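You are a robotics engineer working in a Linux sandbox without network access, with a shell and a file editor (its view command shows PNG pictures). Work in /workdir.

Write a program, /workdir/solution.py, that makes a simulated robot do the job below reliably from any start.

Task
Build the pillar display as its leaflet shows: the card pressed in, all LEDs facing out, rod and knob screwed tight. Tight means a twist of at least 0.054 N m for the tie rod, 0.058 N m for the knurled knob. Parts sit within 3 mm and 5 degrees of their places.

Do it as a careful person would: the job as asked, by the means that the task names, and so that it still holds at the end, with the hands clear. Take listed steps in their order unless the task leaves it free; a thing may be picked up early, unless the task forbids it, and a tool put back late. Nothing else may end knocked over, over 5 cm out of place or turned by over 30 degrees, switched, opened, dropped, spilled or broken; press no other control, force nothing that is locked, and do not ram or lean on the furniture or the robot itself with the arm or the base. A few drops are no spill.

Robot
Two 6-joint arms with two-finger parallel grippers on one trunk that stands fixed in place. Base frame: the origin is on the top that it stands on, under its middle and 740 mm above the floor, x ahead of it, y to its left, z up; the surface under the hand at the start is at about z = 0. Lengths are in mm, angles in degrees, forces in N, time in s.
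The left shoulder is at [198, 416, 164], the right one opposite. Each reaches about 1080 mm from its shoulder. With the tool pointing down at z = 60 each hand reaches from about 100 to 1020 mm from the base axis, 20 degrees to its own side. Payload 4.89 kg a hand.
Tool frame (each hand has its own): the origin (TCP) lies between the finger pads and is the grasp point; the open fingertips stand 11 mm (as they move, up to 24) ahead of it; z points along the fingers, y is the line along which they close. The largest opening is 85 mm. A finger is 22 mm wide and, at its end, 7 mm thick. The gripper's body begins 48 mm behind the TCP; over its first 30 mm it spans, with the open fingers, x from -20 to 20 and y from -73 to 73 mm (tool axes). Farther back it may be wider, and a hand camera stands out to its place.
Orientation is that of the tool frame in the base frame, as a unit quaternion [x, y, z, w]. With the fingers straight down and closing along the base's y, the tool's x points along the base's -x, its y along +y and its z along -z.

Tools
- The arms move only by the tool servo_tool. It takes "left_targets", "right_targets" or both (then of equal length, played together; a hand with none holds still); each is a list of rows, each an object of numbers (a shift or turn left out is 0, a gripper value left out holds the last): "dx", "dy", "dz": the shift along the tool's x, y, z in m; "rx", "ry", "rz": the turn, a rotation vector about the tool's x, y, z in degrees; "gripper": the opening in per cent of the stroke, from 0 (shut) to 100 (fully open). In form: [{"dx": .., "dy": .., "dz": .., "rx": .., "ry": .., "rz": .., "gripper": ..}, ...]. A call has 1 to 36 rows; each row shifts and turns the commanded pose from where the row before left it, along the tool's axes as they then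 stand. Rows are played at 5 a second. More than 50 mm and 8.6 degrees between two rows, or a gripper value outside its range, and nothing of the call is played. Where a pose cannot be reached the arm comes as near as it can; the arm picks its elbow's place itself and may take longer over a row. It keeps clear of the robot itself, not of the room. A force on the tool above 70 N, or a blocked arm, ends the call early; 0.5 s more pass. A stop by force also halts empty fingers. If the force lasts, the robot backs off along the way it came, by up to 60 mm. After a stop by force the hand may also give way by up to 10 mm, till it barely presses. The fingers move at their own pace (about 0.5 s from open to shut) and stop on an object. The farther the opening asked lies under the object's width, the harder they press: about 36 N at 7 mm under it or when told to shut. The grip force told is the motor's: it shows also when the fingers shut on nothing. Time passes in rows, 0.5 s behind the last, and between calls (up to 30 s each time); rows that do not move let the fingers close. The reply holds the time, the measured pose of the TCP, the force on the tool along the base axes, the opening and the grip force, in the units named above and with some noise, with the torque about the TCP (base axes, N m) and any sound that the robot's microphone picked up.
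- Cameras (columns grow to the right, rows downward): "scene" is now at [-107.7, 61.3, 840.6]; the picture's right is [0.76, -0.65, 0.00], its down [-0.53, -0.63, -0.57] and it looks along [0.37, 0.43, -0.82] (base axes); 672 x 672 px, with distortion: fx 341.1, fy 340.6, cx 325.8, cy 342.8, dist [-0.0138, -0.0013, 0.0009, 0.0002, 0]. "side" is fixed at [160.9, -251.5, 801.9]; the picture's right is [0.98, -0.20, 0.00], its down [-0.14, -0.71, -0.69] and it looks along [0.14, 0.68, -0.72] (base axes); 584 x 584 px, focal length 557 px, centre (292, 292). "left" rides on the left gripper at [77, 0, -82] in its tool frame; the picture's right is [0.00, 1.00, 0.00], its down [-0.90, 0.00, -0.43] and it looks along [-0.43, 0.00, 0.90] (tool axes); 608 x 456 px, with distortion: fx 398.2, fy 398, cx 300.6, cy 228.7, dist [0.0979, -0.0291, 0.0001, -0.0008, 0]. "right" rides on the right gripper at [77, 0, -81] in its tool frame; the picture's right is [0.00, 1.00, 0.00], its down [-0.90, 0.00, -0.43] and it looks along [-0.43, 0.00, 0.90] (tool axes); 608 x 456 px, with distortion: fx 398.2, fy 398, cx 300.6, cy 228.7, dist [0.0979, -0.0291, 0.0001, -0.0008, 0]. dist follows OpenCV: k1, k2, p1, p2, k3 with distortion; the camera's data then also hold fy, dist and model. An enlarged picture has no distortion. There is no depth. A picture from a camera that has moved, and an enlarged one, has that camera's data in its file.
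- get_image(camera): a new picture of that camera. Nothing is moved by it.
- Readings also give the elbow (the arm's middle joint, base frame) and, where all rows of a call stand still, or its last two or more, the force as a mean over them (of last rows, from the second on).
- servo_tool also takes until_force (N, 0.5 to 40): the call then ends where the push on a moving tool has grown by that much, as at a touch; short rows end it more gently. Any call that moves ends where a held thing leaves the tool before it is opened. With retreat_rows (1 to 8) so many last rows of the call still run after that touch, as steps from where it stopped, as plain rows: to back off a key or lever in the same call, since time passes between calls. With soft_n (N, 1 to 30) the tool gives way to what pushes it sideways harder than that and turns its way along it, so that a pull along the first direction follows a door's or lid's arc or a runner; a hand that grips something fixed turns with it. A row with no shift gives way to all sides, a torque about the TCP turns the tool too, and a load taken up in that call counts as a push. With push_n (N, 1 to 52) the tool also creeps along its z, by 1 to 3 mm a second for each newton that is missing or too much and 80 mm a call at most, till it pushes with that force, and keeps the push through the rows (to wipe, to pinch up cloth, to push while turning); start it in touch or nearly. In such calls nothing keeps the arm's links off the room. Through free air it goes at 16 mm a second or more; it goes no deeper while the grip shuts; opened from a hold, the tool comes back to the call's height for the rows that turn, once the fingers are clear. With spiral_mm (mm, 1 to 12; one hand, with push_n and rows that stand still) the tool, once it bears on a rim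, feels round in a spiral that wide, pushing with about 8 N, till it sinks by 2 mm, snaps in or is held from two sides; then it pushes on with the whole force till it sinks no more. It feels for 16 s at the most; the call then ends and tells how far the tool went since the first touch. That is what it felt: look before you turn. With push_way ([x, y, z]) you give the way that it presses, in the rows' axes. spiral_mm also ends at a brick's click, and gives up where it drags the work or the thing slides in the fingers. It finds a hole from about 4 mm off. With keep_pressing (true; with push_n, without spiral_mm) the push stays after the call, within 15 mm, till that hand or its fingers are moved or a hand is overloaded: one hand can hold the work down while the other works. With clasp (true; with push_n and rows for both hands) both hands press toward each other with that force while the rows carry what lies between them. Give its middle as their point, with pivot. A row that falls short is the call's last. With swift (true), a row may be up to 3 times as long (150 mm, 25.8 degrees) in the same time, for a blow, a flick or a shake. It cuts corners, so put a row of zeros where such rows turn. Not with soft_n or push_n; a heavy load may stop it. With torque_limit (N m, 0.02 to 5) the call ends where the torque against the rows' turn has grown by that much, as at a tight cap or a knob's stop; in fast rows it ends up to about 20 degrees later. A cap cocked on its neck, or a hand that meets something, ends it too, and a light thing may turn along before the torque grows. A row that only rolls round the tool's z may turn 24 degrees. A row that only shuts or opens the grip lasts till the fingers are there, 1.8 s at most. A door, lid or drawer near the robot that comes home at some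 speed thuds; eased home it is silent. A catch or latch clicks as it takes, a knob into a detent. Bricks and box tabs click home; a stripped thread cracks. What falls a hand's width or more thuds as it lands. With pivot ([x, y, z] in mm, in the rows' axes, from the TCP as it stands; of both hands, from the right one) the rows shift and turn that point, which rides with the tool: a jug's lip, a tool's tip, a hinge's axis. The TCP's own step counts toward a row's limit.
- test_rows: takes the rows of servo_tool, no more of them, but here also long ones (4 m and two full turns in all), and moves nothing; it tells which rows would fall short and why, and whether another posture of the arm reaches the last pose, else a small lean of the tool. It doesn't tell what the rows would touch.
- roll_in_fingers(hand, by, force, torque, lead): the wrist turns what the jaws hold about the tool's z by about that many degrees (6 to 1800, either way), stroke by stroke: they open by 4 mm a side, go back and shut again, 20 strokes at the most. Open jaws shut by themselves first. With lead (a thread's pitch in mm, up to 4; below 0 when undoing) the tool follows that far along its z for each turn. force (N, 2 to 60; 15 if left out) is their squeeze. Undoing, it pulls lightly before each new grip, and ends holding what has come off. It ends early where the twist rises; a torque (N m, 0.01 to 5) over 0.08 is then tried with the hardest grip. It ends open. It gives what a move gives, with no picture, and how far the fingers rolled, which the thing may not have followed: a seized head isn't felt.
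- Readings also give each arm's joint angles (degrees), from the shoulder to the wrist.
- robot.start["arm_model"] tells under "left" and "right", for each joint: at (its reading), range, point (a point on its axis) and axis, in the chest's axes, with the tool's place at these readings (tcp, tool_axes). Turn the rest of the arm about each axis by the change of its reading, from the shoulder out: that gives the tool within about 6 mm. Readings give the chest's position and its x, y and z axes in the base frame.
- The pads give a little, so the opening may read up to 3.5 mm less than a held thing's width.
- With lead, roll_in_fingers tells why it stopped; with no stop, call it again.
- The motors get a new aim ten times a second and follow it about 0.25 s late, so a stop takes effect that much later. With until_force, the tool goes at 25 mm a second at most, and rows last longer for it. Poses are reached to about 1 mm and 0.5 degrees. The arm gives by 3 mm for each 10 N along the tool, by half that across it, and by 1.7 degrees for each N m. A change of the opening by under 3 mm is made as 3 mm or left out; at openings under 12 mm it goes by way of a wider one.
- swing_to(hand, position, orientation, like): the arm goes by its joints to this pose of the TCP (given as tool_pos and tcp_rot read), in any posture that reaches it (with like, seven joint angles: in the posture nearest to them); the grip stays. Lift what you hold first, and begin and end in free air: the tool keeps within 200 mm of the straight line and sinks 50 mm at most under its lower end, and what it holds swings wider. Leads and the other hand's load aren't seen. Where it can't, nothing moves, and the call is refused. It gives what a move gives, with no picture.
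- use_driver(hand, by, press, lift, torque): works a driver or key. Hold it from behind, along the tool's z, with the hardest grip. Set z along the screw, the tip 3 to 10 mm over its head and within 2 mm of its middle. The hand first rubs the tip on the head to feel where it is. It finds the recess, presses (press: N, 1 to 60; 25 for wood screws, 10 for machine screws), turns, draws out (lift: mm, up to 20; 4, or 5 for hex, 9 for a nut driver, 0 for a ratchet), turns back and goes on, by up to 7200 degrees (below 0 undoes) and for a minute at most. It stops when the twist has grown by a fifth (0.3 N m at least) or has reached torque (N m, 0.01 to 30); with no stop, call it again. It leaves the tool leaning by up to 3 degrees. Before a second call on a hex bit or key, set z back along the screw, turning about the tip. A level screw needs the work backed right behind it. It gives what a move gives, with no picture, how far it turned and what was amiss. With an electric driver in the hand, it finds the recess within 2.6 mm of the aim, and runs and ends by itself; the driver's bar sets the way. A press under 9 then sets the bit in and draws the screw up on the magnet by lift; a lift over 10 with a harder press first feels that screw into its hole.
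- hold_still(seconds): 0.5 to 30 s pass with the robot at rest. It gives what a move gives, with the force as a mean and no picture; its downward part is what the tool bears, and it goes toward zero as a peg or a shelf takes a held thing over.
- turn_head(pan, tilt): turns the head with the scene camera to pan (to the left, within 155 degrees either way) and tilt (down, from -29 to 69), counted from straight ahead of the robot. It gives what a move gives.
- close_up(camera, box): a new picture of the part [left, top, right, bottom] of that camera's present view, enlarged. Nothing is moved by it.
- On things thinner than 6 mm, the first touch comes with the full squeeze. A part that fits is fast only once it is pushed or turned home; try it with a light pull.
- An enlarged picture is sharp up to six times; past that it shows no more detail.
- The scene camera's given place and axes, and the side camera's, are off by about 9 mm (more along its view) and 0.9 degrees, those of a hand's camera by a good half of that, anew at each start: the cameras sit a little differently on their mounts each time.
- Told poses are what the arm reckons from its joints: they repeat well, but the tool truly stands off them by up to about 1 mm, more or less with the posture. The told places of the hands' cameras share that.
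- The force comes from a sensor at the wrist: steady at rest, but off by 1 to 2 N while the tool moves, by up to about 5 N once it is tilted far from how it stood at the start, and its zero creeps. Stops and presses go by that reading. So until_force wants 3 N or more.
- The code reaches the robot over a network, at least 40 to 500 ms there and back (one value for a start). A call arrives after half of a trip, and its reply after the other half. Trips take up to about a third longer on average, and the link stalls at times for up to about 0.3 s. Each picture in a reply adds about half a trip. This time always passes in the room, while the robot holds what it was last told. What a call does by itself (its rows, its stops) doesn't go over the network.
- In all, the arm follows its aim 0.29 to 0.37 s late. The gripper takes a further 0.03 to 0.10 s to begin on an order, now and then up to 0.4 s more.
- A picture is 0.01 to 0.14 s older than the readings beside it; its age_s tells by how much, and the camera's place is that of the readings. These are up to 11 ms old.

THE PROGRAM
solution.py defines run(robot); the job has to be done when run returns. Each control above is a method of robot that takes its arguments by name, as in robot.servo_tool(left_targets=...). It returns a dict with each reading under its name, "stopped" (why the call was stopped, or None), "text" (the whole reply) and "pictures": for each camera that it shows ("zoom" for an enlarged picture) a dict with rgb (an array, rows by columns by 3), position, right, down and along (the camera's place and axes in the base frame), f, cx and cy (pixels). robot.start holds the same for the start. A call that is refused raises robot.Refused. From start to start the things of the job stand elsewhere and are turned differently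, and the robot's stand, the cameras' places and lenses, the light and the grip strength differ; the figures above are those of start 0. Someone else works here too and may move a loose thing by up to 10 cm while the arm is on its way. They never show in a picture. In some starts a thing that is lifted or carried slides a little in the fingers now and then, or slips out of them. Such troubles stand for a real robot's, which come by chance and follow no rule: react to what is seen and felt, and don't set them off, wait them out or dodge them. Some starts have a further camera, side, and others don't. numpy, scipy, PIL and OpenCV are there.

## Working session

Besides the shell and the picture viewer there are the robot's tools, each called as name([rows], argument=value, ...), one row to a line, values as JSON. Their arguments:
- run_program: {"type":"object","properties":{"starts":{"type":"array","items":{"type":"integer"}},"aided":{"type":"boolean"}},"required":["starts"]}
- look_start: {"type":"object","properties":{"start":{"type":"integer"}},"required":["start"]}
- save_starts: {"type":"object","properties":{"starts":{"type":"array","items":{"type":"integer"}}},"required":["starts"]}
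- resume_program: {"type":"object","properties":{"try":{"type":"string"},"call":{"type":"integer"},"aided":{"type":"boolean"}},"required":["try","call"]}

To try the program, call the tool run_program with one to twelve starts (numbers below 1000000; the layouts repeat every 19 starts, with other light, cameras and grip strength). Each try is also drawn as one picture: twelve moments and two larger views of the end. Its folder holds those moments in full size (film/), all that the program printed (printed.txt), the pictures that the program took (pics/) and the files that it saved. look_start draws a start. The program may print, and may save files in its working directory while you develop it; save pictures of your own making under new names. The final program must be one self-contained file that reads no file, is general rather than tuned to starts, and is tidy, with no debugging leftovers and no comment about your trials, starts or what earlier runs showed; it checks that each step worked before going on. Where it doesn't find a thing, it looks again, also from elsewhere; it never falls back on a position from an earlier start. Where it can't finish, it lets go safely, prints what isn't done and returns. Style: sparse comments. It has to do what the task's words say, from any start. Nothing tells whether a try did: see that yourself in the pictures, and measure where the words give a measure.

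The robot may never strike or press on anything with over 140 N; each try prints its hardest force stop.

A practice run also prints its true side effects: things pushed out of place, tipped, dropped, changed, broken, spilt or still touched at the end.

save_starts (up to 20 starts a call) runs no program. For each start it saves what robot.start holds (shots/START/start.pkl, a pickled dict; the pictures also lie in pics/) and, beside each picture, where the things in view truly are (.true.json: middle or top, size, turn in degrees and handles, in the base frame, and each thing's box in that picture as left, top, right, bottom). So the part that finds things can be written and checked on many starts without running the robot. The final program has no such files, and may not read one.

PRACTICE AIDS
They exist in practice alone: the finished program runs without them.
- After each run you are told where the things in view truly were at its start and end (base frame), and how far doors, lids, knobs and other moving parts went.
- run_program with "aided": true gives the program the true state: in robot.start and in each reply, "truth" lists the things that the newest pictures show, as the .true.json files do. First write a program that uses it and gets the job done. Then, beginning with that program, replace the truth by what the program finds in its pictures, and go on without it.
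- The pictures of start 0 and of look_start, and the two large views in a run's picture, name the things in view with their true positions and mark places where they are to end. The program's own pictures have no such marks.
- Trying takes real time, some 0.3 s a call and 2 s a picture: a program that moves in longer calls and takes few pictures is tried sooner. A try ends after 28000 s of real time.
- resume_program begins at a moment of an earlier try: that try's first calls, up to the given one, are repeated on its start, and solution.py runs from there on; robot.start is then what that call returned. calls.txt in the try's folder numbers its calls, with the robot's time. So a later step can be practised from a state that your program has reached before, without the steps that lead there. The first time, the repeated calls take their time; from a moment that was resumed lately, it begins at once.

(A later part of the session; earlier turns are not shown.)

```bash
cd /workdir && cat src/f_rig.py
```

```text
# ---------------------------------------------------------------- moving

class Dropped(Trouble):
    """The held part has left the fingers."""


class NoWay(Trouble):
    """No free path leads to a pose."""


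def between(start, poses, step=44.0, angle=7.5):
    """Poses that lead from start straight through the given ones, in steps no longer than step or angle."""
    found = []
    for last, goal in zip([start, *poses], poses):
        distance, degrees = gap(last, goal)
        count = max(1, math.ceil(max(distance / step, degrees / angle) - 1e-6))
        found += [blend(last, goal, (k + 1) / count) for k in range(count)]
    return found


def rows_along(start, poses, step, angle):
    poses = between(start, poses, step, angle)
    steps = [untwist(inv(a) @ b) * (1e-3, 1e-3, 1e-3, 1, 1, 1) for a, b in zip([start] + poses, poses)]
    return [dict(zip(('dx', 'dy', 'dz', 'rx', 'ry', 'rz'), v.tolist())) for v in steps]


def curve(arm, configs, step=44.0, angle=7.5):
    """Poses along the configs, each about a row from the last."""
    poses = []
    for a, b in zip(configs, configs[1:]):
        fine = arm.pose(np.linspace(a, b, 9))
        need = np.array([gap(p, q) for p, q in zip(fine, fine[1:])]).max(0) * 8 / (step, angle)
        poses += list(arm.pose(np.linspace(a, b, math.ceil(need.max()) + 1))[1:])
    return poses or [arm.pose(configs[-1])]


class Rig:
    """The robot: its calls, and paths that keep clear of what is known."""

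    def __init__(self, robot):
        self.robot = robot
        self.robot = Spy(robot)  # DBG
        chest = robot.start['chest position']
        self.arms = [Arm(name, np.add(robot.start['arm_model'][name]['point'][0], chest)) for name in ('left', 'right')]
        self.world, self.sounds = World(self.arms), ''
        self.read(robot.start)
        for arm in self.arms:
            arm.aim = arm.T

    def read(self, reply):
        self.reply = reply
        self.sounds += str(reply.get('heard', ''))
        for arm in self.arms:
            arm.T = shift(*reply[arm.name + '_tool_pos'])
            arm.T[:3, :3] = Rotation.from_quat(reply[arm.name + '_tcp_rot']).as_matrix()
            arm.opening = float(reply[arm.name + '_gripper_width'])
        return reply

    def force(self, arm):
        return np.array(self.reply.get(arm.name + '_mean force', self.reply[arm.name + '_wrist_force']), float)

    def servo(self, arm, rows, **options):
        self.read(self.robot.servo_tool(**{arm.name + '_targets': rows}, **options))
        trace(self, arm, rows, options)  # DBG
        return self.reply

    def move(self, arm, poses, step=48.0, angle=8.2, pressing=False, **options):
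        """Moves through the poses. True if it got there, False if a touch that was asked for ended it."""
        poses = np.array(poses).reshape(-1, 4, 4)
        if self.in_the_way(arm, poses) and not self.world.other(arm).shut:
            self.park(self.world.other(arm), [arm.T, *poses[::-2]])
        rows = rows_along(arm.aim, poses, step, angle) + [{}, {}]
        for first in range(0, len(rows), 36):
            stopped = self.servo(arm, rows[first:first + 36], **options)['stopped']
            short = any('out of reach' in key for key in self.reply)
            if stopped or short:
                break
        distance, degrees = gap(poses[-1], arm.T)
        errs(arm, poses[-1], len(rows)) if not stopped else 0  # DBG
        close = distance < 2 and degrees < 1 and not stopped
        pressing = (pressing or norm(self.force(arm)) > 12) and not stopped and not short
        arm.aim = poses[-1] if pressing else blend(poses[-1], arm.T, 0.3 if close else 1)
        if arm.held is not None and (arm.opening < 0.8 or 'left the tool' in (stopped or '')):
            raise Dropped(f'the {arm.held.kind} left the fingers')
        if short or not stopped and distance > 7 + 0.3 * norm(self.force(arm)):
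            self.world.margin = min(self.world.margin + 3 * short, 6)
            stopped = 'it fell short'
        if stopped and 'as was asked' not in stopped:
            self.world.shunned[arm].append(poses[-1])
            raise Trouble(f'the {arm.name} arm did not get there: {stopped}')
        return not stopped

    def grip(self, arm, opening):
        arm.shut = opening == 0
        if arm.shut or abs(opening - arm.opening) > 2:
            self.servo(arm, [{'gripper': min(100.0, opening / 0.852)}])

    def load(self, arm, sag=SAG):
        return arm.held and part_balls(arm.held.shape, arm.held.local, sag)

    def clearest(self, arm, ways, ends, load):
        """The first way that has room to spare, else the one with most, or None; near its ends it may be tight.

        A way is a path and the same path in fine steps.
        """
        best, most, tight = None, -np.inf, self.world.room(arm, ends, arm.opening, load=load)
        for path, fine in ways:
            room, points = self.world.room(arm, fine, arm.opening, load=load), np.array(fine)[:, :3, 3]
            need = np.minimum(12, np.min([r - 1 + 0.08 * norm(points - T[:3, 3]) for r, T in zip(tight, ends)], 0))
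            if (room >= need).all():
                return path
            if (room >= np.minimum(need, 0)).all() and (room - need).min() > most:
                best, most = path, (room - need).min()
        return best

    def way_up(self, arm, T, sag=SAG):
        """Two poses that lead from T into the open: a step aside from under the robot's joints, and a rise."""
        offsets = [np.zeros(2)] + [d * turn(z=a)[:2, 0] for d in (12, 25, 45, 75) for a in range(0, 360, 45)]
        rise = np.arange(0, max(OVERHEAD + 70 - T[2, 3], 1), 12)
        ways = (([shift(*o) @ T, shift(*o, rise[-1]) @ T],
                 [shift(*f * o) @ T for f in np.arange(0, 1, 0.125)] + [shift(*o, h) @ T for h in rise]) for o in offsets)
        return self.clearest(arm, ways, [T], self.load(arm, sag))

    def arcs(self, arm, first, last):
        """Ways between two poses; a long one leads over the top of everything."""
        start, end, heights = arm.config(first), arm.config(last), [None, 0, 490, 580, 650, 720]
        if norm(last[:2, 3] - first[:2, 3]) > 120:
            balls = arm.carried(np.array([first, last]), self.load(arm) if arm.held else hand_balls(arm.opening))
            over = max(np.array([start[2], end[2]]) + OVERHEAD - (balls[..., 2] - balls[..., 3]).min(1))
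            heights = [min(over, 720), min(over + 70, 720)] + heights
        for height in heights:
            tops = [np.r_[c[:2], max(height, start[2], end[2]), c[3:]] for c in (start, end) if height is not None]
            for top in tops:
                rise = min(top[2] + arm.WRIST * math.sin(top[3]) - arm.SHOULDER, 720)
                top[1] = min(top[1], arm.WRIST * math.cos(top[3]) + math.sqrt(740 ** 2 - rise ** 2))
            yield curve(arm, [start, *tops, end]), curve(arm, [start, *tops, end], 14, 5)

    def route(self, arm, goal):
        """A free path to the goal, or None."""
        ends, load = [arm.aim, goal], self.load(arm)
        if self.world.room(arm, goal, arm.opening, load=load)[0] < -0.5:
            return None
        path = self.clearest(arm, self.arcs(arm, *ends), ends, load)
        if path is None and min(T[2, 3] for T in ends) < OVERHEAD + 50:
            out, back = (self.way_up(arm, T) for T in ends)
            tops = out and back and [out[-1], back[-1]]
            path = tops and self.clearest(arm, self.arcs(arm, *tops), tops, load)
            path = path and between(arm.aim, out) + path + between(back[1], [back[0], goal])
        return path

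    def arm_gap(self, arm, poses, others):
        """For each pose of the other arm, its least distance from this arm at any of the poses."""
        return ball_gaps(self.world.other(arm).bulk(np.array(others)), arm.bulk(np.array(poses)).reshape(-1, 4))

    def in_the_way(self, arm, path):
        """Whether the other arm stands too near a path of this one."""
        other = [self.world.other(arm).T]
        return self.arm_gap(arm, path, other)[0] < min(25, self.arm_gap(arm, [arm.T], other)[0] - 1)

    def retreats(self, arm, poses):
        """Paths that take an arm up and away from poses of the other one, the best first."""
        heading, (low, high) = arm.config(arm.T)[0], self.world.swing(arm)
        stances = [(r, z, 0) for r in (300, 420, 540, 660) for z in (640, 760)] + [(260, 860, -1), (420, 860, -1)]
        spots = np.array([(h, *stance, 0, 0) for stance in stances
                          for h in np.clip(np.r_[heading, np.radians(np.arange(-120, 121, 10))], low, high)])
        spots = np.unique(spots, axis=0)
        parked = arm.pose(spots)
        apart = np.array([self.arm_gap(arm, [T], poses).min() for T in parked])
        cost = np.maximum(150 - apart, 0) + 25 * np.abs(spots[:, 0] - heading) + np.abs(spots[:, 1] - 420) / 20
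        cost[(self.world.room(arm, parked, arm.opening, load=self.load(arm)) < 5)
             | (apart < min(30, self.arm_gap(arm, [arm.T], poses).min() + 5))] = np.inf
        return filter(None, (self.route(arm, parked[k]) for k in np.argsort(cost)[:16] if cost[k] < np.inf))

    def park(self, arm, poses, in_turn=False):
        """Takes an arm away from poses of the other one; in turn, the other may first have to make way."""
        best = None
        for path in self.retreats(arm, poses):
            if not self.in_the_way(arm, path):
                return self.move(arm, path)
            best = best or path
        if best and in_turn and self.park(self.world.other(arm), [arm.T] + best[::-2]):
            return self.park(arm, poses[1:])

    def travel(self, arm, goal, parking=True):
        """Goes to the goal by a free path; the arms make way for each other."""
        for attempt in range(3):
            path = self.route(arm, goal)
            if path and not self.in_the_way(arm, path):
                steps = list(zip([arm.aim] + path, path))[-2:] if goal[2, 3] < 300 else []
                back = ([arm.aim] + path)[:-6:-1]
                self.move(arm, path[:len(path) - len(steps)]
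                          + [blend(a, b, f) for a, b in steps for f in (0.34, 0.67, 1)])
                if norm(self.force(arm)) < 12:
                    return
                self.move(arm, back, 25)
                break
            if not (path and parking and attempt < 2 and self.park(self.world.other(arm), [arm.T] + path[::-2], True)):
                break
        self.world.shunned[arm].append(goal)
        raise NoWay(f'the {arm.name} arm has no free path')

    def feel(self, arm, goal, force=6.0, step=4.0, slack=0.0):
        """Goes toward the goal; True if it meets something twice at one place, or once within slack of the goal."""
        last = None
        for _ in range(5):
            if self.move(arm, goal, step, until_force=force):
                return False
            if gap(goal, arm.T)[0] < slack or last is not None and gap(last, arm.T)[0] < 1:
                break
            last = arm.T
        return True

    def view(self, arm, tool, rgb=np.zeros((456, 608, 3), np.uint8), f=HAND_FOCAL, centre=HAND_CENTRE):
        """The view from the hand at a tool pose; without a picture it tells what could be seen from there."""
        other = self.world.other(arm)
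        screens = [(tool, finger_boxes(arm.opening) + [[-2], [2]])]
        if arm.held is not None:
            screens.append((tool @ arm.held.local, arm.held.shape.screens))
        balls = [arm.links(tool[None])[1][0, :19], other.links(other.T[None])[1][0], arm.column, other.column]
        return View(rgb, f, centre, tool @ MOUNT, arm, screens, np.concatenate(balls))

    def enlarged(self, camera, edges):
        picture = self.robot.close_up(camera=camera, box=edges)['pictures']['zoom']
        T = shift(*picture['position'])
        T[:3, :3] = Rotation.from_matrix(np.transpose([picture[k] for k in ('right', 'down', 'along')])).as_matrix()
        return picture['rgb'], picture['f'], (picture['cx'], picture['cy']), T

    def picture(self, arm, points=None, margin=12.0):
        """A picture from the hand, enlarged to the points if there are any."""
        low, size = np.zeros(2), HAND_SIZE
        if points is not None:
            uv = np.clip(self.view(arm, arm.T).project(points), 0, HAND_SIZE)
            size = HAND_SIZE * np.clip(((np.ptp(uv, axis=0) + 2 * margin) / HAND_SIZE).max(), 0.2, 1)
            low = np.clip((uv.min(0) + uv.max(0) - size) / 2, 0, HAND_SIZE - size)
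        rgb, f, centre, camera = self.enlarged(arm.name, np.r_[low, np.minimum(low + size, HAND_SIZE)].round().tolist())
        tool = camera @ inv(MOUNT)
        tool[:3, 3] = arm.T[:3, 3]
        return self.view(arm, tool, rgb, f, centre)

    def head_pictures(self, pan, centres):
        """The whole view from the head, and enlarged pictures of the table round the centres."""
        self.read(self.robot.turn_head(pan=pan, tilt=62))
        size = np.array(self.robot.start['pictures']['scene']['rgb'].shape[1::-1])
        views = [View(*self.enlarged('scene', [0, 0, *size.tolist()]))]
        for x, y in centres:
            uv = views[0].project(lattice((x - 220, x + 220), (y - 220, y + 220), (0,))) / views[0].rgb.shape[1::-1]
            edges = np.clip([uv.min(0), uv.max(0)], 0, 1) * size
            views.append(View(*self.enlarged('scene', edges.ravel().round().tolist())))
        return views
```

```bash
cd /workdir && cat src/g_sight.py
```

```text
# ---------------------------------------------------------------- looking

class Moved(Trouble):
    """A thing was found in a new place, so the plan has to be made anew."""


class Missing(Trouble):
    """A part is not where it was thought to be."""


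def aimed(point, yaw, tilt, side, distance):
    """The tool pose at which the hand's camera has the point in its picture, clear of the fingers."""
    seen = MOUNT[:3, 3] + distance * turn(y=-19)[:3, 2]
    return flat(*point[:2], yaw, point[2]) @ DOWN @ turn(x=side) @ turn(y=tilt) @ shift(*-seen)


def extent(things):
    return np.concatenate([t.corners() for t in things])


class Sight:
    """Finds the things and keeps their places up to date."""

    def __init__(self, rig, planner):
        self.rig, self.world, self.planner = rig, rig.world, planner
        self.kit = {kind: Thing(kind, np.eye(4)) for kind in TOPS}
        self.stock = stock(self.kit['holder'], self.kit['rack'])
        self.views, self.ends, self.unchecked, self.refuted = [], None, set(), []
        self.sought = {thing: (0.0, None) for thing in self.kit.values()}

    def family(self, thing):
        return [thing] + [t for t in self.stock + list(self.kit.values()) if t.parent is thing]

    def standing(self):
        return [t for t in self.kit.values() if t in self.world.things and t.parent is None and not t.astray]

    def firm(self, thing):
        """A thing and those parts on it that have no play to speak of."""
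        return [t for t in self.family(thing) if t is thing or (thing.kind == 'base' and t.kind != 'module')]

    def others(self, *things):
        return [t for t in self.world.things if t not in things and not isinstance(t.parent, Arm)]

    def match(self, view, things, frame, but=()):
        return Match(view, things, frame, self.others(*things, *but))

    def trust(self, thing, T):
        """Less than 1 for a place at which the thing was looked for in vain."""
        return 0.85 ** sum(t is thing and gap(T, at)[0] < 15 for t, at in self.refuted)

    def vacant(self, thing, T):
        others = [t for t in self.standing() if t is not thing and t not in self.sought]
        return all(box_distances(T[:3, 3], t.T, t.shape.boxes) > 5 for t in others)

    def spot(self, view, thing, centre=None):
        """The likeliest place of a thing in a view, as (score, pose); a score of 1 is a plain find."""
        far, left, right = self.ends
        centre, reach = (view.T[:2, 3], 520) if centre is None else (centre, 260)
        region = ((max(centre[0] - reach, 0), min(centre[0] + reach, far)), (centre[1] - reach, centre[1] + reach))
        found = [(score * self.trust(thing, T), T) for score, T in detect(view, thing, self.family(thing)[1:], region)
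                 if self.vacant(thing, T)]
        return max(found, key=lambda f: f[0], default=(0.0, None))

    def admit(self, thing, T):
        thing.attach(None, T)
        self.unchecked.add(thing)
        self.world.things += [t for t in self.family(thing) if t not in self.world.things]

    def accept(self, thing):
        """Ends the search for a thing; what was thought to stand in the same place is sought afresh."""
        self.admit(thing, self.sought.pop(thing)[1])
        for other, (score, T) in self.sought.items():
            if score and not self.vacant(other, T):
                self.sought[other] = (0.0, None)

    def scan(self, view, centre=None):
        """Keeps the likeliest place so far of each thing that is sought; the arms keep clear of a fair guess."""
        self.views.append(view)
        for thing, (best, _) in self.sought.items():
            score, T = self.spot(view, thing, centre) if best < 1.1 else (0, None)
            note('spot', thing.kind, len(self.views), f'{score:.2f}', T[:2, 3].round(), round(yaw_of(T))) if score > 0.5 else 0  # DBG
            if score > best:
                self.sought[thing] = score, T
                if score > 0.35 and (thing in self.unchecked or thing not in self.world.things):
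                    self.admit(thing, T)

    def survey(self):
        """Looks round from high up; the shoulders stay as they are until it is known what stands near them."""
        for side in (1, -1):
            centres = [(330, side * y) for y in (-150, 200, 560)]
            whole, *parts = self.rig.head_pictures(45 * side, centres)
            self.views.append(whole)
            self.ends = table_ends(self.views)
            for view, centre in zip(parts, centres):
                self.scan(view, centre)
        for pitch, lean in ((-20, 0), (-10, 27), (-10, -27), (22, -30), (22, 0), (22, 30)):
            for arm in self.world.arms:
                heading = arm.config(arm.T)[0]
                poses = arm.pose(np.array([(heading, reach, 720, math.radians(pitch), math.radians(lean), 0)
                                           for reach in range(300, 541, 40)]))
                for T in sorted(poses, key=lambda T: abs(T[0, 3] - 380)):
                    with suppress(Trouble):
                        self.rig.travel(arm, T, parking=False)
                        self.scan(self.rig.picture(arm))
                        break
            self.ends = table_ends(self.views)
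            self.world.fixed = walls(self.ends)
        note('survey', len(self.views), np.round(self.ends), *[f'{t.kind} {s:.2f}' for t, (s, T) in self.sought.items()])  # DBG
        self.world.fixed.append((np.eye(4), box(500, 3000, 0, 270, 950)[None]))
        while self.sought:
            self.locate(max(self.sought, key=lambda thing: self.sought[thing][0]), enough=0.85)
        self.fence()

    def fence(self):
        things = self.standing()
        y = self.kit['base'].T[1, 3]
        leaflet = find_leaflet(self.views, things, ((200, self.ends[0]), (y - 550, y + 550)))
        note('leaflet', None if leaflet is None else np.round([*apply(leaflet, (97, 0, 0))[:2], yaw_of(leaflet) - 90]))  # DBG
        self.world.fence(shift(extent(things)[:, 0].max() + 20, y) if leaflet is None else leaflet, self.ends)

    def around(self, point, distances, near=None):
        """Poses that look at a point, each with a cost; those turned like near are liked best."""
        poses = []
        for yaw, tilt, side, distance in itertools.product(range(0, 360, 30), (-8, 8, 24), (0, 20, -20), distances):
            T = aimed(point, yaw, tilt, side, distance)
            cost = abs(tilt - 8) / 12 + abs(side) / 8 + (distance - distances[0]) / 50
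            poses.append((cost + (0 if near is None else gap(near, T)[1] / 25), T))
        return poses

    def vantage(self, arms, things, poses):
        """Takes one of the arms to one of the poses from which the things show well; returns that arm."""
        choices = []
        for arm in arms:
            costs = self.planner.rate(arm, [[T] for _, T in poses], arm.opening, load=self.rig.load(arm))
            costs += [cost + 4 * (not arm.calibrated) for cost, _ in poses]
            for k in np.argsort(costs)[:10]:
                if costs[k] < np.inf:
                    count = len(self.match(self.rig.view(arm, poses[k][1]), things, np.eye(4)).points) if things else 1
                    choices.append((costs[k] - 7 * math.log(count + 1), arm, poses[k][1]))
        for _, arm, T in sorted(choices, key=lambda c: c[0]):
            with suppress(NoWay):
                self.rig.travel(arm, T)
                return arm
        raise NoWay('no place to look from')

    def locate(self, thing, arms=None, enough=1.05):
        """Searches the table for a thing, beginning where it was last seen and ending close by the shoulders."""
        arms, known = arms or self.world.arms, thing in self.world.things
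        self.sought.setdefault(thing, (0.0, None))
        sure = [t for t in self.standing() if t not in self.sought] or arms
        middle = np.mean([t.T[:2, 3] for t in ([thing] if known and thing not in self.unchecked else sure)], 0)
        spots = [(thing.T[:2, 3] + (d, d), arms, thing.T[:2, 3]) for d in (0, 70, -70) if known]
        for xs, ys, teams in (((200, 480), range(-600, 901, 250), [arms]),
                              ((130, 340), range(-725, 901, 250), [[arm] for arm in arms])):
            spots += [(p, team, None) for p in sorted(itertools.product(xs, ys), key=lambda p: norm(p - middle))
                      for team in teams]
        for k, (spot, team, centre) in enumerate(spots):
            if self.sought[thing][0] > max(0.75, enough - 0.05 * k):
                return self.accept(thing)
            with suppress(NoWay):
                self.scan(self.rig.picture(self.vantage(team, [], self.around([*spot, 0], (470, 540)))), centre)
                note('locate', thing.kind, np.round(spot), f'{self.sought[thing][0]:.2f}', view=self.views[-1])  # DBG
        del self.sought[thing]
        raise (Missing if thing.kind in SEATS else Trouble)(f'the {thing.kind} was not found')

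    def fit(self, view, thing, reach=12.0, loose=0.0):
        turning = thing.kind != 'knob'
        match = self.match(view, self.firm(thing), level(thing.T)).search((reach, reach, 0, 0, 0, 4 * turning))
        return match.refine((6, 6, 0.7 * turning + 6 * loose, loose, loose, 4 * turning))

    def look(self, arms, thing, near=None, poses=()):
        """Measures where a thing stands on the table."""
        family, before = self.firm(thing), thing.T
        middle = extent(family).mean(0)
        distance = 170 + 0.8 * np.ptp(extent(family), axis=0).max()
        arm = self.vantage(arms, family, list(poses) + [
            (cost + 6, T) for cost, T in self.around(middle, (distance, distance + 70), near)])
        if not arm.calibrated:
            self.calibrate(arm)
            return self.look([arm], thing, near, poses)
        match = self.fit(self.rig.picture(arm, extent(family), 22), thing)
        note('look', thing.kind, match=match)  # DBG
        good = match.support() > 0.45
        if good and thing in self.unchecked:
            support, thing.local = orient(match.view, thing, self.family(thing)[1:], level(match.T), 2.0)
            match, good = self.fit(match.view, thing, 3.0), support > 0.33
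        if not good:
            self.refuted.append((thing, before))
            self.locate(thing, arms)
            raise Moved(f'the {thing.kind} has to be looked at again')
        thing.local = match.T
        self.unchecked.discard(thing)
        if gap(before, thing.T)[0] > 15 or gap(before, thing.T)[1] > 15:
            raise Moved(f'the {thing.kind} stands otherwise than it was thought to')

    def calibrate(self, arm):
        """Finds how the hand's camera sits on its mount, from views of one thing from several sides."""
        if arm.calibrated:
            return
        self.rig.grip(arm, 85)
        plans = []
        for thing in (t for t in self.standing() if t.kind != 'knob'):
            middle = apply(thing.T, (0, 0, 30))
            heading = math.degrees(arm.config(shift(*middle) @ DOWN)[0])
            wishes = [[aimed(middle, heading + roll + more, tilt + lean, side, distance + back)
                       for back in (0, 50, 110) for more in (0, 25, -25) for lean in (0, -18, 14) for side in (0, 18, -18)]
                      for roll, tilt, distance in ((-110, 5, 250), (-55, 20, 420), (0, 0, 240), (55, 20, 420), (110, 5, 250))]
            costs = [self.planner.rate(arm, np.array(w)[:, None], 85) + np.arange(len(w)) / 12 for w in wishes]
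            poses = [w[c.argmin()] for w, c in zip(wishes, costs) if c.min() < np.inf]
            plans.append((sum(min(c.min(), 25) for c in costs) + 12 * (thing.kind != 'base'), thing, poses))
        _, thing, poses = min(plans, key=lambda p: p[0])
        views = []
        for T in poses:
            with suppress(NoWay):
                self.rig.travel(arm, T)
                views.append(self.rig.picture(arm, thing.corners(), 45))
        arm.calibrated = self.find_eye(arm, thing, views)
        if not arm.calibrated:
            self.refuted.append((thing, thing.T))
            self.locate(thing)
            raise Trouble(f'the {arm.name} camera could not be set up')

    def find_eye(self, arm, thing, views):
        """Fits the camera's place on its mount and the thing's place on the table to the views together."""
        def residuals(v):
            arm.eye = twist(v[:6])
            errors = [m.errors(m.pixels(np.r_[v[6:9], 0, 0, v[9]]))[m.fits] / m.scale / math.sqrt(m.fits.sum())
                      for m in matches]
            return np.concatenate([e / 0.1 for e in errors] + [v / (5, 5, 8, 0.6, 0.6, 0.6, 30, 30, 0.3, 10)])
        tries, before = [], thing.T
        for depth in (0, 8, -8, 16, -16):
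            arm.eye = shift(z=depth)
            tries.append([self.fit(view, thing, 22, 1.0) for view in views])
        matches = max(tries, key=lambda found: sum(m.support() ** 2 for m in found))
        for least, reach in ((2, 8), (3, 4), (3, 0)):
            [note('cal', thing.kind, match=m) for m in matches if reach == 0]  # DBG
            matches = [m for m in matches if m.support() > 0.55]
            if len(matches) < least:
                break
            v = least_squares(residuals, np.zeros(10)).x
            error = 0.1 * norm(residuals(v)[:-10]) / math.sqrt(len(matches))
            thing.local = level(thing.T) @ flat(*v[[6, 7, 9]])
            note('eye', arm.name, len(matches), v, f'{error:.2f}')  # DBG
            if reach == 0 and error < 0.7:
                return True
            matches = [self.fit(view, thing, reach, 0.3) for view in views]
        arm.eye, thing.local = np.eye(4), before
        return False

    def pinpoint(self, arm, part):
        """Measures a part by itself, from close above."""
        leaning, turning, found = part.kind == 'rod', not part.shape.rounds, []
        view, before = self.rig.picture(arm, part.corners(), 90 if leaning else 25), part.T
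        if part.views:
            score, T = settle(part.views + [view], part, before, self.others(part), False)
            near = self.match(view, [Thing(part.kind, T)], T, [part]).refine((1, 1, 1, 0, 0, 0))
            note('pin2', part.kind, f'{score:.2f}', untwist(inv(before) @ T), truth(part), match=near)  # DBG
            if near.support() < 0.25 or gap(before, T)[0] > 8:
                raise Missing(f'the {part.kind} is not where it was seen')
            return part.attach(part.parent, near.change @ T)
        for angle in (0, 180) if part.kind == 'module' else (0,):
            part.attach(part.parent, before @ turn(z=angle))
            for reach in ((0, 0, 0, 10, 10, 0), (0, 0, 0, 2, 2, 0)) if leaning else ((3, 3, 0, 0, 0, 0),):
                match = self.match(view, [part], part.T @ shift(z=24 if part.parent else 0)).search(reach)
                match.refine((0.6, 0.6, 0.5, 3, 3, 0) if leaning else (2, 2, 0.4, 0.5, 0.3, 2 * turning))
                part.attach(part.parent, match.change @ part.T)
            facing = 2 * greenness(view, [part]) if part.kind == 'module' else 0
            found.append((match.support() + facing, match.support(), part.T))
            note('pin', part.kind, f'{facing:.2f}', untwist(inv(before) @ part.T), truth(part), match=match)  # DBG
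        _, support, T = max(found, key=lambda f: f[0])
        part.attach(part.parent, T)
        if (support < (0.55 if leaning else 0.4) or part.kind in ('card', 'rod') and tint(view, part) == 0
                or part.kind == 'knob' and hole_shows([view], T @ end_for_end(part)) > 0.1):
            part.attach(part.parent, before)
            raise Missing(f'the {part.kind} is not where it was seen')
        if gap(before, T)[1] > 4.5:
            raise Moved(f'the {part.kind} stands otherwise than it was thought to')

    def in_hand(self, arm):
        """Measures how the held part has slid and swung in the fingers; if it has, against two backgrounds."""
        part, views = arm.held, []
        while True:
            views.append(self.rig.picture(arm, np.concatenate([part.corners(), part.corners() - SAG * UP]), 20))
            views[-1].screens.pop()
            T = swung(views[-1], part, arm) if part.kind == 'cap' else hanging(views, part, arm)
            higher = raised(arm.aim, 45)
            note('hand', part.kind, len(views), untwist(inv(part.T) @ T), truth(part, T), match=Match(views[-1], [part], part.T), extra=dict(opening=arm.opening, gripped=arm.gripped))  # DBG
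            cramped = self.world.room(arm, higher, arm.opening, load=self.rig.load(arm))[0] < 0
            if len(views) == 2 or max(gap(T, part.T)) < 1.5 or cramped:
                break
            self.rig.move(arm, higher, 15)
        arm.gripped, arm.slid = arm.opening, max(arm.slid + (part.T - T)[2, 3], 0)
        part.attach(arm, T)

    def seated(self, arm, part):
        """Whether a part that was just let go shows in its place."""
        match = self.match(self.rig.picture(arm, part.corners(), 25), [part], part.T @ shift(z=part.shape.height))
        match.search((2, 2, 0, 0, 0, 0)).refine((1.5, 1.5, 1, 0.5, 0.5, 1.0 * (not part.shape.rounds)))
        note('seated', part.kind, truth(part), match=match)  # DBG
        return match.support() > 0.4 and abs(match.x[2]) < 2.5

    def has_moved(self, arm, thing):
        """Whether what the hand's camera sees of a thing plainly differs from where it should be."""
        match = self.match(self.rig.picture(arm), self.firm(thing), level(thing.T))
        match.search((4, 4, 0, 0, 0, 0)).refine((2, 2, 1, 0.3, 0.3, 1))
        note('there', thing.kind, match=match)  # DBG
        return len(match.points) > 60 and match.support() < 0.25

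    def surround(self, point, distance, offsets, points=None):
        """Pictures of a point, with the camera as near as may be to these offsets from above it."""
        views, arm = [], None
        for offset in offsets:
            poses = [(cost + norm((T @ MOUNT)[:2, 3] - point[:2] - offset) / (distance / 25), T)
                     for cost, T in self.around(point, (distance, distance + 60), arm and arm.T)]
            with suppress(NoWay):
                arm = self.vantage([a for a in self.world.arms if a.calibrated], [], poses)
                views.append(self.rig.picture(arm, points))
        return views

    def follow(self, views):
        """Takes in small shifts of the things on the table, such as a falling part causes."""
        for thing in self.standing():
            match = max((self.fit(view, thing) for view in views), key=lambda m: m.fits.sum() * m.support())
            if match.support() > 0.55 and max(gap(match.T, thing.T)) > 2:
                thing.local = match.T

    def search(self, part, places, likely):
        """Looks for a fallen part round each of the places in turn, first from afar and then from near."""
        sides = np.array([(1, 0), (-0.5, 0.87), (-0.5, -0.87), (0, 0)])
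        for place in places:
            views = self.surround(np.r_[place, 20], 400, 170 * sides)
            if len(views) < 2:
                continue
            self.follow(views)
            found = candidates(views, part, self.others(), place, likely)
            note('far', part.kind, np.round(place), *[f'{s:.2f}' for s, _ in found[:3]], view=views[-1], more=views)  # DBG
            while found and found[0][0] > 0.22:
                middle = apply(found[0][1], part.shape.bounds.mean(0))
                same = [norm(apply(T, part.shape.bounds.mean(0)) - middle) < 30 for _, T in found]
                seeds = [T for (_, T), near in zip(found, same) if near][:6]
                found = [f for f, near in zip(found, same) if not near and f[0] > 0.35]
                ghost = Thing(part.kind, seeds[0])
                self.world.things.append(ghost)
                try:
                    close = self.surround(middle, 260, 95 * sides[:3], lattice(*np.add.outer(middle, (-45, 45))).tolist()
                                          + ghost.corners().tolist())
                finally:
                    self.world.things.remove(ghost)
                close = close if len(close) > 2 else close + views
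                score, T = candidates(close, part, self.others(), middle[:2], seeds)[0]
                note('near', part.kind, f'{score:.2f}', truth(part, T), view=close[0], more=close, pose=T)  # DBG
                if score * self.trust(part, T) > 0.33:
                    part.views = close
                    return T
        raise Trouble(f'the fallen {part.kind} was not found')

    def free_spots(self, part, length=0.0):
        """Bare places on the mat with room for a part, the nearest to the base first."""
        middle, radius = self.kit['base'].T[:2, 3], max(norm(part.shape.bounds[1, :2]) + 30, length + 15)
        plan, mat, _ = bare_mat(self.views, [(c - 400, c + 400) for c in middle], 10)
        bare = cv2.erode((mat > 0.6).astype(np.uint8), np.ones((2 * round(radius / 10) + 1,) * 2), borderValue=0)
        points = plan.points[::2, ::2][bare[::2, ::2] > 0]
        balls = np.c_[points + radius * UP, np.full(len(points), radius)][:, None]
        points = points[self.world.ball_room(balls, [part]) > 0, :2]
        spots = []
        for point in sorted(points, key=lambda p: norm(p - middle) + 2 * self.planner.inset(shift(*p))):
            spots += [point] if all(norm(point - spot) > 50 for spot in spots) else []
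        return spots[:16]
```

```bash
cd /workdir && cat src/h_job.py
```

```text
# ---------------------------------------------------------------- the job

TIGHT = 0.08  # N m
NAMES = {'card': 'card', 'rod': 'tie rod', 'post': 'corner post', 'module': 'LED module', 'cap': 'cap', 'knob': 'knob'}


class Slid(Trouble):
    """The held part has slid so far that it has to be taken anew."""


def hops(kind, holder):
    """Offsets to try in turn when a part does not go in."""
    if holder is None:
        return [(0, 0)]
    if holder.kind == 'rack':
        return [(0, 0), (3, 0), (-3, 0), (6, 0), (-6, 0), (0, 3), (0, -3)]
    if kind == 'module':
        return [(x, y) for y in (0, 2.5, -2.5) for x in (0, 1.6, -1.6, 3.2, -3.2)]
    rings = [(r * math.cos(a), r * math.sin(a)) for r, n in ((1.8, 6), (3.6, 10))
             for a in np.arange(n) * 2 * math.pi / n]
    return [(0, 0)] + sorted(rings, key=lambda hop: math.hypot(hop[0], 1.2 * hop[1]))


def misfit(part, T):
    """How far a part's outermost points are from where they would be at pose T."""
    points = lattice(*part.shape.bounds.T) * ((0, 0, 1) if part.shape.rounds else 1)
    return norm(apply(part.T, points) - apply(T, points)).max()


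class Job:
    def __init__(self, robot):
        self.rig = Rig(robot)
        self.world = self.rig.world
        self.planner = Planner(self.world)
        self.sight = Sight(self.rig, self.planner)
        self.base, self.rack = self.sight.kit['base'], self.sight.kit['rack']
        self.todo = list(ORDER)
        self.rack_moved, self.lost = np.zeros(2), None

    def clearance(self, part, grasp):
        """How far the hand draws back from a grasp to have its fingers well over the part."""
        return part.corners()[:, 2].max() - apply(part.T @ grasp.G, (0, 0, PAD))[2] + 40

    def seize(self, option):
        """Looks at a part and shuts the fingers on it."""
        part, arm, grasp = option.part, option.arm, option.grasp
        height = self.clearance(part, grasp)
        self.sight.calibrate(arm)
        if not part.astray:
            self.rig.grip(arm, 85)
            self.sight.look([arm], part.parent or part, part.T @ grasp.G)
        self.rig.grip(arm, grasp.width + SPARE)
        self.rig.travel(arm, part.drawn(grasp.G, height))
        try:
            self.sight.pinpoint(arm, part)
            self.close_on(option, height)
        except Missing:
            if not part.astray:
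                self.sight.look([arm], part.parent or part)
            raise

    def close_on(self, option, height):
        part, arm, grasp = option.part, option.arm, option.grasp
        self.rig.move(arm, [part.drawn(grasp.G, h) for h in (height, height - 24)], 15)
        blocked = self.rig.feel(arm, part.T @ grasp.G)
        if not blocked:
            self.rig.grip(arm, 0)
        note('seize', part.kind, blocked, arm.opening, untwist(inv(arm.T) @ part.T @ grasp.G), self.rig.force(arm))  # DBG
        if blocked or abs(arm.opening - grasp.width) > 2.5:
            self.world.shunned[arm].append(part.T @ grasp.G)
            self.rig.grip(arm, grasp.width + SPARE)
            self.rig.move(arm, part.drawn(grasp.G, height), 15)
            raise Missing(f'the fingers missed the {part.kind}')

    def take(self, option):
        """Takes a part and lifts it; True if it had fallen into its seat and could be finished where it was."""
        part, arm, grasp = option.part, option.arm, option.grasp
        self.seize(option)
        if part.parent is self.rack and len(self.world.on(self.rack)) == 1 and norm(self.rack_moved) > 20:
            self.slide(option, self.rack, -self.rack_moved)
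        pad, depth = shift(z=PAD), stroke_of(part, part.parent) + part.sunk
        off = untwist(inv(arm.T @ pad) @ part.T @ grasp.G @ pad) * (1, 0, 1, 0, 1, 0)
        lifted = [part.drawn(grasp.G, depth + HOVER)]
        entered = option.parent is self.base and misfit(part, raised(option.target, self.height(option))) < 3
        if not part.astray:
            part.home = part.parent, part.local
        part.attach(arm, arm.T @ pad @ twist(off) @ inv(grasp.G @ pad))
        part.views, part.sunk = [], 0
        arm.held, arm.gripped, arm.slid, self.rig.sounds = part, arm.opening, 0.0, ''
        if entered and self.height(option) < option.stroke + 1.5 and self.holds(option):
            return True
        if depth == 0:
            low = raised(arm.aim, 6)
            aside = (self.rig.way_up(arm, low, 0) or [low])[0]
            lifted = [low, aside, raised(aside, HOVER - 6)]
        self.rig.move(arm, lifted, 10)
        return False

    def slide(self, option, thing, offset):
        """Drags a thing by what is in the fingers, easing its weight so that it does not jam."""
        arm, before = option.arm, option.arm.T
        start = raised(arm.aim, 3)
        self.rig.move(arm, start, pressing=True)
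        self.rig.feel(arm, shift(*offset * (1 + 3 / norm(offset))) @ start, 35)
        self.rig.move(arm, shift(*(arm.T - before)[:2, 3]) @ before)
        moved = (arm.T - before)[:2, 3]
        note('slide', thing.kind, offset, moved)  # DBG
        thing.local = shift(*moved) @ thing.local
        if thing is self.rack:
            self.rack_moved = self.rack_moved + moved

    def let_go(self, option):
        arm = option.arm
        self.rig.grip(arm, option.grasp.width + LOOSE)
        self.rig.move(arm, raised(arm.aim, self.clearance(option.part, option.grasp)), 15)

    def make_room(self):
        """Slides the rack and the base away from a shoulder where they stand too near it."""
        for _ in range(3):
            offsets = self.planner.make_room(self.base, self.rack, self.todo)
            note('room', *offsets)  # DBG
            if not np.any(offsets):
                return
            for thing, offset in zip((self.rack, self.base), offsets):
                option = self.planner.drag(thing, offset) if offset.any() else None
                if option:
                    self.seize(option)
                    self.slide(option, thing, offset)
                    self.let_go(option)
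                    self.sight.look([option.arm], thing, option.arm.T)

    def prepare(self):
        main = min(self.world.arms, key=lambda arm: norm(arm.foot - self.base.T[:3, 3]))
        self.sight.calibrate(main)
        for kind in ('rack', 'holder'):
            self.sight.look(self.world.arms, self.sight.kit[kind])
        self.sight.fence()
        self.make_room()

    def detour(self, part):
        """A first move for a part on the table that cannot go to the base as it is."""
        planner, spots = self.planner, self.sight.free_spots(part)
        if not part.astray:
            return planner.relay(part, spots, lambda: planner.to_base(part, self.base))
        return planner.rescue(part, self.base, spots) or part.kind != 'cap' and planner.relay(
            part, self.sight.free_spots(part, part.shape.height / 2), lambda: planner.rescue(part, self.base, spots[:4]),
            lying(part)) or None

    def nudge(self, part):
        """Drags a stray part that cannot be taken where it lies to where it can, or at least to another place."""
        kept, drags = part.local, []
        for drag in self.planner.fingertip_drags(part):
            part.local = shift(*drag[2]) @ kept
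            drags = [drag] if self.detour(part) else drags or [drag, None]
            if len(drags) == 1:
                break
        part.local = kept
        if drags:
            arm, T, offset = drags[0]
            self.rig.grip(arm, 0)
            self.rig.travel(arm, raised(T, 40))
            if self.rig.feel(arm, raised(T, -8), 6, 3):
                start = arm.T
                self.rig.move(arm, raised(start, -2.5), pressing=True)
                self.rig.move(arm, shift(*offset) @ arm.aim, 6, pressing=True, until_force=18)
                part.local = shift(*(arm.T - start)[:2, 3]) @ kept
                note('nudge', part.kind, offset, untwist(inv(T) @ start), (arm.T - start)[:3, 3], self.rig.force(arm), len(drags))  # DBG
            self.rig.move(arm, raised(arm.aim, 40), 15)

    def choose(self, kind):
        loose = next((t for t in self.world.things if t.kind == kind and t.parent is None), None)
        option = self.planner.next_move(kind, self.base) or loose and self.detour(loose)
        if loose and loose.astray and (option is None or self.sight.trust(loose, loose.T) < 0.65):
            self.nudge(loose)
            self.lose(loose)
            raise Trouble(f'the {kind} could not be taken where it lay')
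        if option is None:
            self.make_room()
            raise Trouble(f'no arm can bring the {kind} to the base')
        note('choose', kind, option.arm.name, f'{option.cost:.1f}', option.parent and option.parent.kind, np.round(option.seat[:3, 3]), option.grasp.width, f'{math.degrees(math.acos(min(1, -option.grasp.G[2, 2]))):.0f}')  # DBG
        return option

    def height(self, option):
        """How far the part is above its seat."""
        return option.part.T[2, 3] - option.target[2, 3]

    def check_grasp(self, option, limit):
        part, arm = option.part, option.arm
        self.sight.in_hand(arm)
        swing = gap(inv(part.local), option.grasp.G)[1] * (part.kind == 'cap')
        if option.parent is self.base and (arm.slid > limit or swing > 3.5):
            raise Slid(f'the {part.kind} has slid in the fingers')

    def aim(self, option):
        """Measures the seat and the held part from beside the seat, then goes over it."""
        part, arm = option.part, option.arm

        def over(height):
            return raised(option.target @ inv(part.local), option.stroke + HOVER + height)
        if option.parent is None:
            self.rig.travel(arm, over(0))
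        else:
            y = over(0)[:3, 1]
            poses = [((abs(a) + abs(b) + h) / 30, shift(*(a * unit(np.cross(UP, y)) + b * y)) @ over(h))
                     for a in (0, -40) for b in (22, -22, 50, -50) for h in (5, 35)]
            self.sight.look([arm], option.parent, over(0), poses)
        self.check_grasp(option, 8 if part.kind == 'card' else math.inf)
        self.rig.travel(arm, over(0))

    def insert(self, option):
        """Lowers the held part into its seat; if that fails, it is drawn straight out again unless it holds fast."""
        try:
            self.feel_in(option)
        except Trouble as trouble:
            out = raised(option.arm.aim, max(option.stroke - self.height(option), 0) + HOVER)
            if isinstance(trouble, Dropped) or not self.rig.feel(option.arm, out, 10):
                raise

    def feel_in(self, option):
        part, arm = option.part, option.arm
        height = option.stroke + 2
        for k, hop in enumerate(hops(part.kind, option.parent)):
            goal = option.target @ shift(*hop) @ inv(part.local)
            self.rig.feel(arm, raised(goal, height + 3))
            note('over', part.kind, np.round(hop, 1), untwist(inv(option.target @ shift(*hop)) @ part.T))  # DBG
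            touched = self.rig.feel(arm, raised(goal, -8), 6, 3.5, 10)
            note('touch', part.kind, touched, untwist(inv(option.target) @ part.T), self.rig.force(arm), truth(part))  # DBG
            if not touched or k == 0 and option.parent and self.sight.has_moved(arm, option.parent):
                break
            height = self.height(option)
            if self.holds(option):
                return
            self.rig.move(arm, raised(arm.aim, 3))
        raise Trouble(f'the {part.kind} does not go in')

    def holds(self, option):
        """Finishes what the first touch began, and tells whether the part may be let go."""
        kind, height = option.part.kind, self.height(option)
        if option.parent is self.base and kind == 'card':
            return self.press_card(option)
        if option.parent is self.base and kind in ('rod', 'knob'):
            return self.start_thread(option)
        if kind != 'cap' and 4 < height < min(option.stroke - 8, 30):
            self.rig.feel(option.arm, raised(option.arm.aim, -height - 8), 12, 3.5, 10)
            self.rig.move(option.arm, raised(option.arm.aim, 1.5))
            return True
        return height < (4 if option.parent else 12)

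    def press_card(self, option):
        """Presses until the slot snaps; hard only once the slot has a hold of the card."""
        arm = option.arm
        if not self.snaps(arm, 15):
            entered = option.part.T
            if self.height(option) > 4.3 and not self.resists(arm, arm.T):
                return False
            if not self.snaps(arm, 24):
                if not self.resists(arm, arm.T):
                    raise Slid('the card has slid in the fingers')
                self.bear_on_shield(option, raised(entered, 0.7))
                if not (self.snaps(arm, 32) or self.snaps(arm, 40) or self.resists(arm, arm.T)):
                    raise Slid('the card does not hold')
        self.rig.feel(arm, raised(arm.aim, -8), 10, 2)
        note('card', f'{self.height(option):.1f}', self.rig.force(arm))  # DBG
        return True

    def snaps(self, arm, force):
        """Presses straight down, allowing for the arm's greater give along the tool, unless a snap has been heard."""
        if 'snap' not in self.rig.sounds:
            give = 0.15 * force * (UP + arm.T[2, 2] * arm.T[:3, 2])
            self.rig.move(arm, shift(*-give - 7 * UP) @ arm.T, 2, until_force=force)
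            note('card', force, f'{arm.held.T[2, 3] - 35.5:.1f}', self.rig.reply.get('heard'), self.rig.force(arm))  # DBG
        return 'snap' in self.rig.sounds

    def bear_on_shield(self, option, card):
        """Takes the card anew by its top, with the fingertips on the ledge of its shield, where they cannot slide."""
        arm = option.arm
        tips = apply(arm.T, lattice((-11, 11), (0,), (fingertip(2),)))
        tip = tips[tips[:, 2] < tips[:, 2].min() + 1].mean(0)
        self.rig.grip(arm, option.grasp.width + LOOSE)
        with suppress(Trouble):
            self.rig.move(arm, shift(*apply(card, (0, 0, 52.7)) - tip) @ arm.T, 10)
        self.rig.grip(arm, 0)
        option.part.attach(arm, card)
        arm.gripped, arm.slid = arm.opening, SAG
        note('shield', arm.opening)  # DBG

    def resists(self, arm, T):
        """Whether the held part resists a light pull from the tool pose T."""
        self.rig.move(arm, T, pressing=True)
        rest = self.rig.force(arm)[2]
        self.rig.move(arm, raised(T, 2), pressing=True)
        note('pull', rest, rest - self.rig.force(arm)[2])  # DBG
        return rest - self.rig.force(arm)[2] > 1.5

    def start_thread(self, option):
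        """Gives the part half a turn and tries with a light pull whether the thread has taken."""
        arm, axis, start = option.arm, option.target, raised(option.arm.aim, -1)
        spare = max(math.degrees(arm.config(start)[5]) + 169, 0)
        poses = [axis @ turn(z=-a) @ inv(axis) @ start for a in FIRST_TURN if a <= spare]
        self.rig.move(arm, poses, pressing=True)
        note('turned', f'{self.height(option):.1f}', self.rig.force(arm))  # DBG
        taken = self.resists(arm, raised(poses[-1], 1))
        self.rig.move(arm, raised(poses[-1], 0.8) if taken else [raised(T, 3) for T in poses[::-1]])
        return taken

    def tighten(self, option):
        """Turns a part whose thread has taken until the twist stops it twice running."""
        arm, stops, turned = option.arm, 0, 0.0
        self.rig.grip(arm, option.grasp.width + LOOSE)
        centre = apply(option.target @ option.grasp.G, (0, 0, option.stroke * -0.6))
        centred = np.r_[arm.config(shift(*centre) @ DOWN)[:5], arm.config(arm.T)[5]]
        self.rig.move(arm, curve(arm, [arm.config(arm.aim), centred]))
        while stops < 2 and turned < 4000:
            reply = self.rig.read(self.rig.robot.roll_in_fingers(hand=arm.name, by=900, lead=1.0, torque=TIGHT))
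            arm.aim, rolled = arm.T, abs(float(reply.get('fingers rolled', 900)))
            note('roll', reply['stopped'], rolled, arm.T[:3, 3], reply.get('heard'), arm.config(arm.T)[5])  # DBG
            stops = 0 if not reply['stopped'] else stops + 1 if rolled < 45 else 1
            turned += max(rolled, 45)
        return stops == 2

    def release(self, option):
        """Lets go of a part that is down in its place, and checks that it stays there."""
        part, arm, fitted = option.part, option.arm, option.parent is self.base
        arm.held = None
        part.attach(option.parent, option.target)
        if fitted and part.kind in ('rod', 'knob'):
            good = self.tighten(option)
            self.let_go(option)
        else:
            self.let_go(option)
            good = fitted and part.kind == 'card' or self.sight.seated(arm, part)
        if not good or part.parent is None and part.kind not in TOPS:
            self.lose(part)
        elif fitted:
            self.todo.remove(part.kind)

    def refuge(self, option, at_home):
        """Where the held part can be stood for a new grasp: where it came from, or on the bare table."""
        part, arm, grasp = option.part, option.arm, option.grasp
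        places = [(part.home[0], [part.home[1] @ turn(z=a) for a in TURNS[part.kind]])]
        at_home = at_home and part.home[0]
        rests = [([np.eye(4)], 0)] * (part.kind not in ('card', 'rod'))
        for poses, length in rests + [(lying(part), part.shape.height / 2)] * (not part.upright):
            spots = self.sight.free_spots(part, length)[:8]
            places += [(None, table_seats(spots, poses))] if spots else []
        options = (self.planner.seating(part, arm, grasp, *place) for place in (places if at_home else places[::-1]))
        return next(filter(None, options), option)

    def deliver(self, option):
        """Places the held part; after a failure it tries afresh, and in the end stands the part somewhere safe."""
        part, arm, grasp = option.part, option.arm, option.grasp
        at_home = itertools.cycle((True, False, False))
        for attempt in range(8):
            try:
                if attempt == 0 and part.upright:
                    self.check_grasp(option, 7 if part.shape.height < 100 else 14)
                self.aim(option)
                self.insert(option)
                return option
            except Trouble as trouble:
                if isinstance(trouble, Dropped):
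                    raise
                print(f'Trying again: {trouble}.')
                note('trouble', trouble)  # DBG
                onward = attempt < 3 and option.parent is self.base and not isinstance(trouble, Slid)
            onward = onward and self.planner.seating(part, arm, grasp, *self.planner.open_seats(part, self.base))
            option = onward or self.refuge(option, next(at_home))
        raise Trouble(f'the {part.kind} cannot be set down')

    def lose(self, part):
        """Strikes a part off what is known, so that it is looked for next."""
        part.attach(None, part.T)
        self.sight.refuted.append((part, part.T))
        self.world.things.remove(part)
        self.lost = part

    def recover(self):
        """Finds the lost part; it may be in a seat, in its holder or anywhere around."""
        part, (parent, local) = self.lost, self.lost.home or (None, self.lost.local)
        home, last = local if parent is None else parent.T @ local, part.T[:2, 3]
        seats = [self.base.T @ S for S in self.planner.open_seats(part, self.base)[1]]
        places = [last]
        for place in [home[:2, 3], self.base.T[:2, 3]] + [last + 230 * turn(z=a)[:2, 0] for a in range(0, 360, 60)]:
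            places += [place] if norm(places - place).min() > 130 else []
        likely = [home, part.T, level(part.T)] + seats[::len(TURNS[part.kind])]
        part.local = self.sight.search(part, places, likely)
        if part.kind in ('post', 'module') and part.T[2, 2] < -0.3:
            part.local = part.T @ end_for_end(part)
        if part.shape.rounds:
            part.local = part.T @ turn(z=math.degrees(math.atan2(-part.T[2, 0], part.T[2, 1])))
        self.world.things.append(part)
        self.lost, part.home = None, (parent, local)
        seat = min((self.base.T @ S for S in self.planner.open_seats(part, self.base)[1]), key=lambda S: misfit(part, S))
        if misfit(part, seat) < 4 and part.kind in ('post', 'module', 'cap'):
            part.attach(self.base, seat)
            part.views = []
            self.todo.remove(part.kind)
        elif parent and min(misfit(part, parent.T @ local @ turn(z=a)) for a in range(0, 360, 90)) < 7:
            part.attach(parent, part.T)
        elif part.kind in TOPS and misfit(part, level(part.T)) < 3:
            part.local, part.views = level(part.T), []
        elif part.upright:
            under = [t for t in self.sight.standing() if box_distances(part.T[:3, 3], t.T, t.shape.boxes) < 45]
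            part.sunk = max([stroke_of(part, t) for t in under] + [0])
        note('found', part.kind, part.parent and part.parent.kind, part.astray, part.sunk, untwist(part.T), truth(part))  # DBG

    def step(self):
        if self.lost:
            return self.recover()
        option = self.choose(self.todo[0])
        part, arm = option.part, option.arm
        try:
            self.release(option if self.take(option) else self.deliver(option))
        except Dropped:
            note('dropped', part.kind, part.T[:3, 3])  # DBG
            arm.held = None
            self.lose(part)
            self.rig.grip(arm, option.grasp.width + LOOSE)
            self.rig.move(arm, raised(arm.aim, max(OVERHEAD - arm.T[2, 3], 40)), 15)
            raise
        except Missing:
            self.lose(part)
            raise

    def loosen(self):
        """Opens fingers that were left shut."""
        for arm in self.world.arms:
            if arm.shut and arm.held is None:
                self.rig.grip(arm, arm.opening + LOOSE)

    def persist(self, action, attempts=6):
        for attempt in range(attempts):
            try:
                return action()
            except Trouble as trouble:
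                if attempt == attempts - 1 or any(arm.held for arm in self.world.arms):
                    raise
                print(f'Trying again: {trouble}.')
                note('trouble', trouble)  # DBG
                self.loosen()

    def build(self):
        self.sight.survey()
        self.persist(self.prepare)
        for _ in range(5 * len(ORDER)):
            if not self.todo:
                return
            self.persist(self.step)
        raise Trouble('too many attempts have failed')

    def withdraw(self):
        """Lowers what is still held until it is borne, lets go and raises the hands."""
        for arm in self.world.arms:
            with suppress(Trouble):
                if arm.held:
                    self.rig.feel(arm, raised(arm.aim, -arm.held.corners()[:, 2].min() - 8), 5)
            arm.held = None
            with suppress(Trouble):
                self.loosen()
                if arm.T[2, 3] < OVERHEAD + 70:
                    self.rig.move(arm, raised(arm.aim, OVERHEAD + 70 - arm.T[2, 3]), 15)


def run(robot):
    job = Job(robot)
    start_notes(job)  # DBG
    try:
        job.build()
        print('The pillar display is built.')
    except (Trouble, robot.Refused) as trouble:
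        print(f'Stopped: {trouble}. Not done:', ', '.join(NAMES[kind] for kind in job.todo))
    job.withdraw()
```

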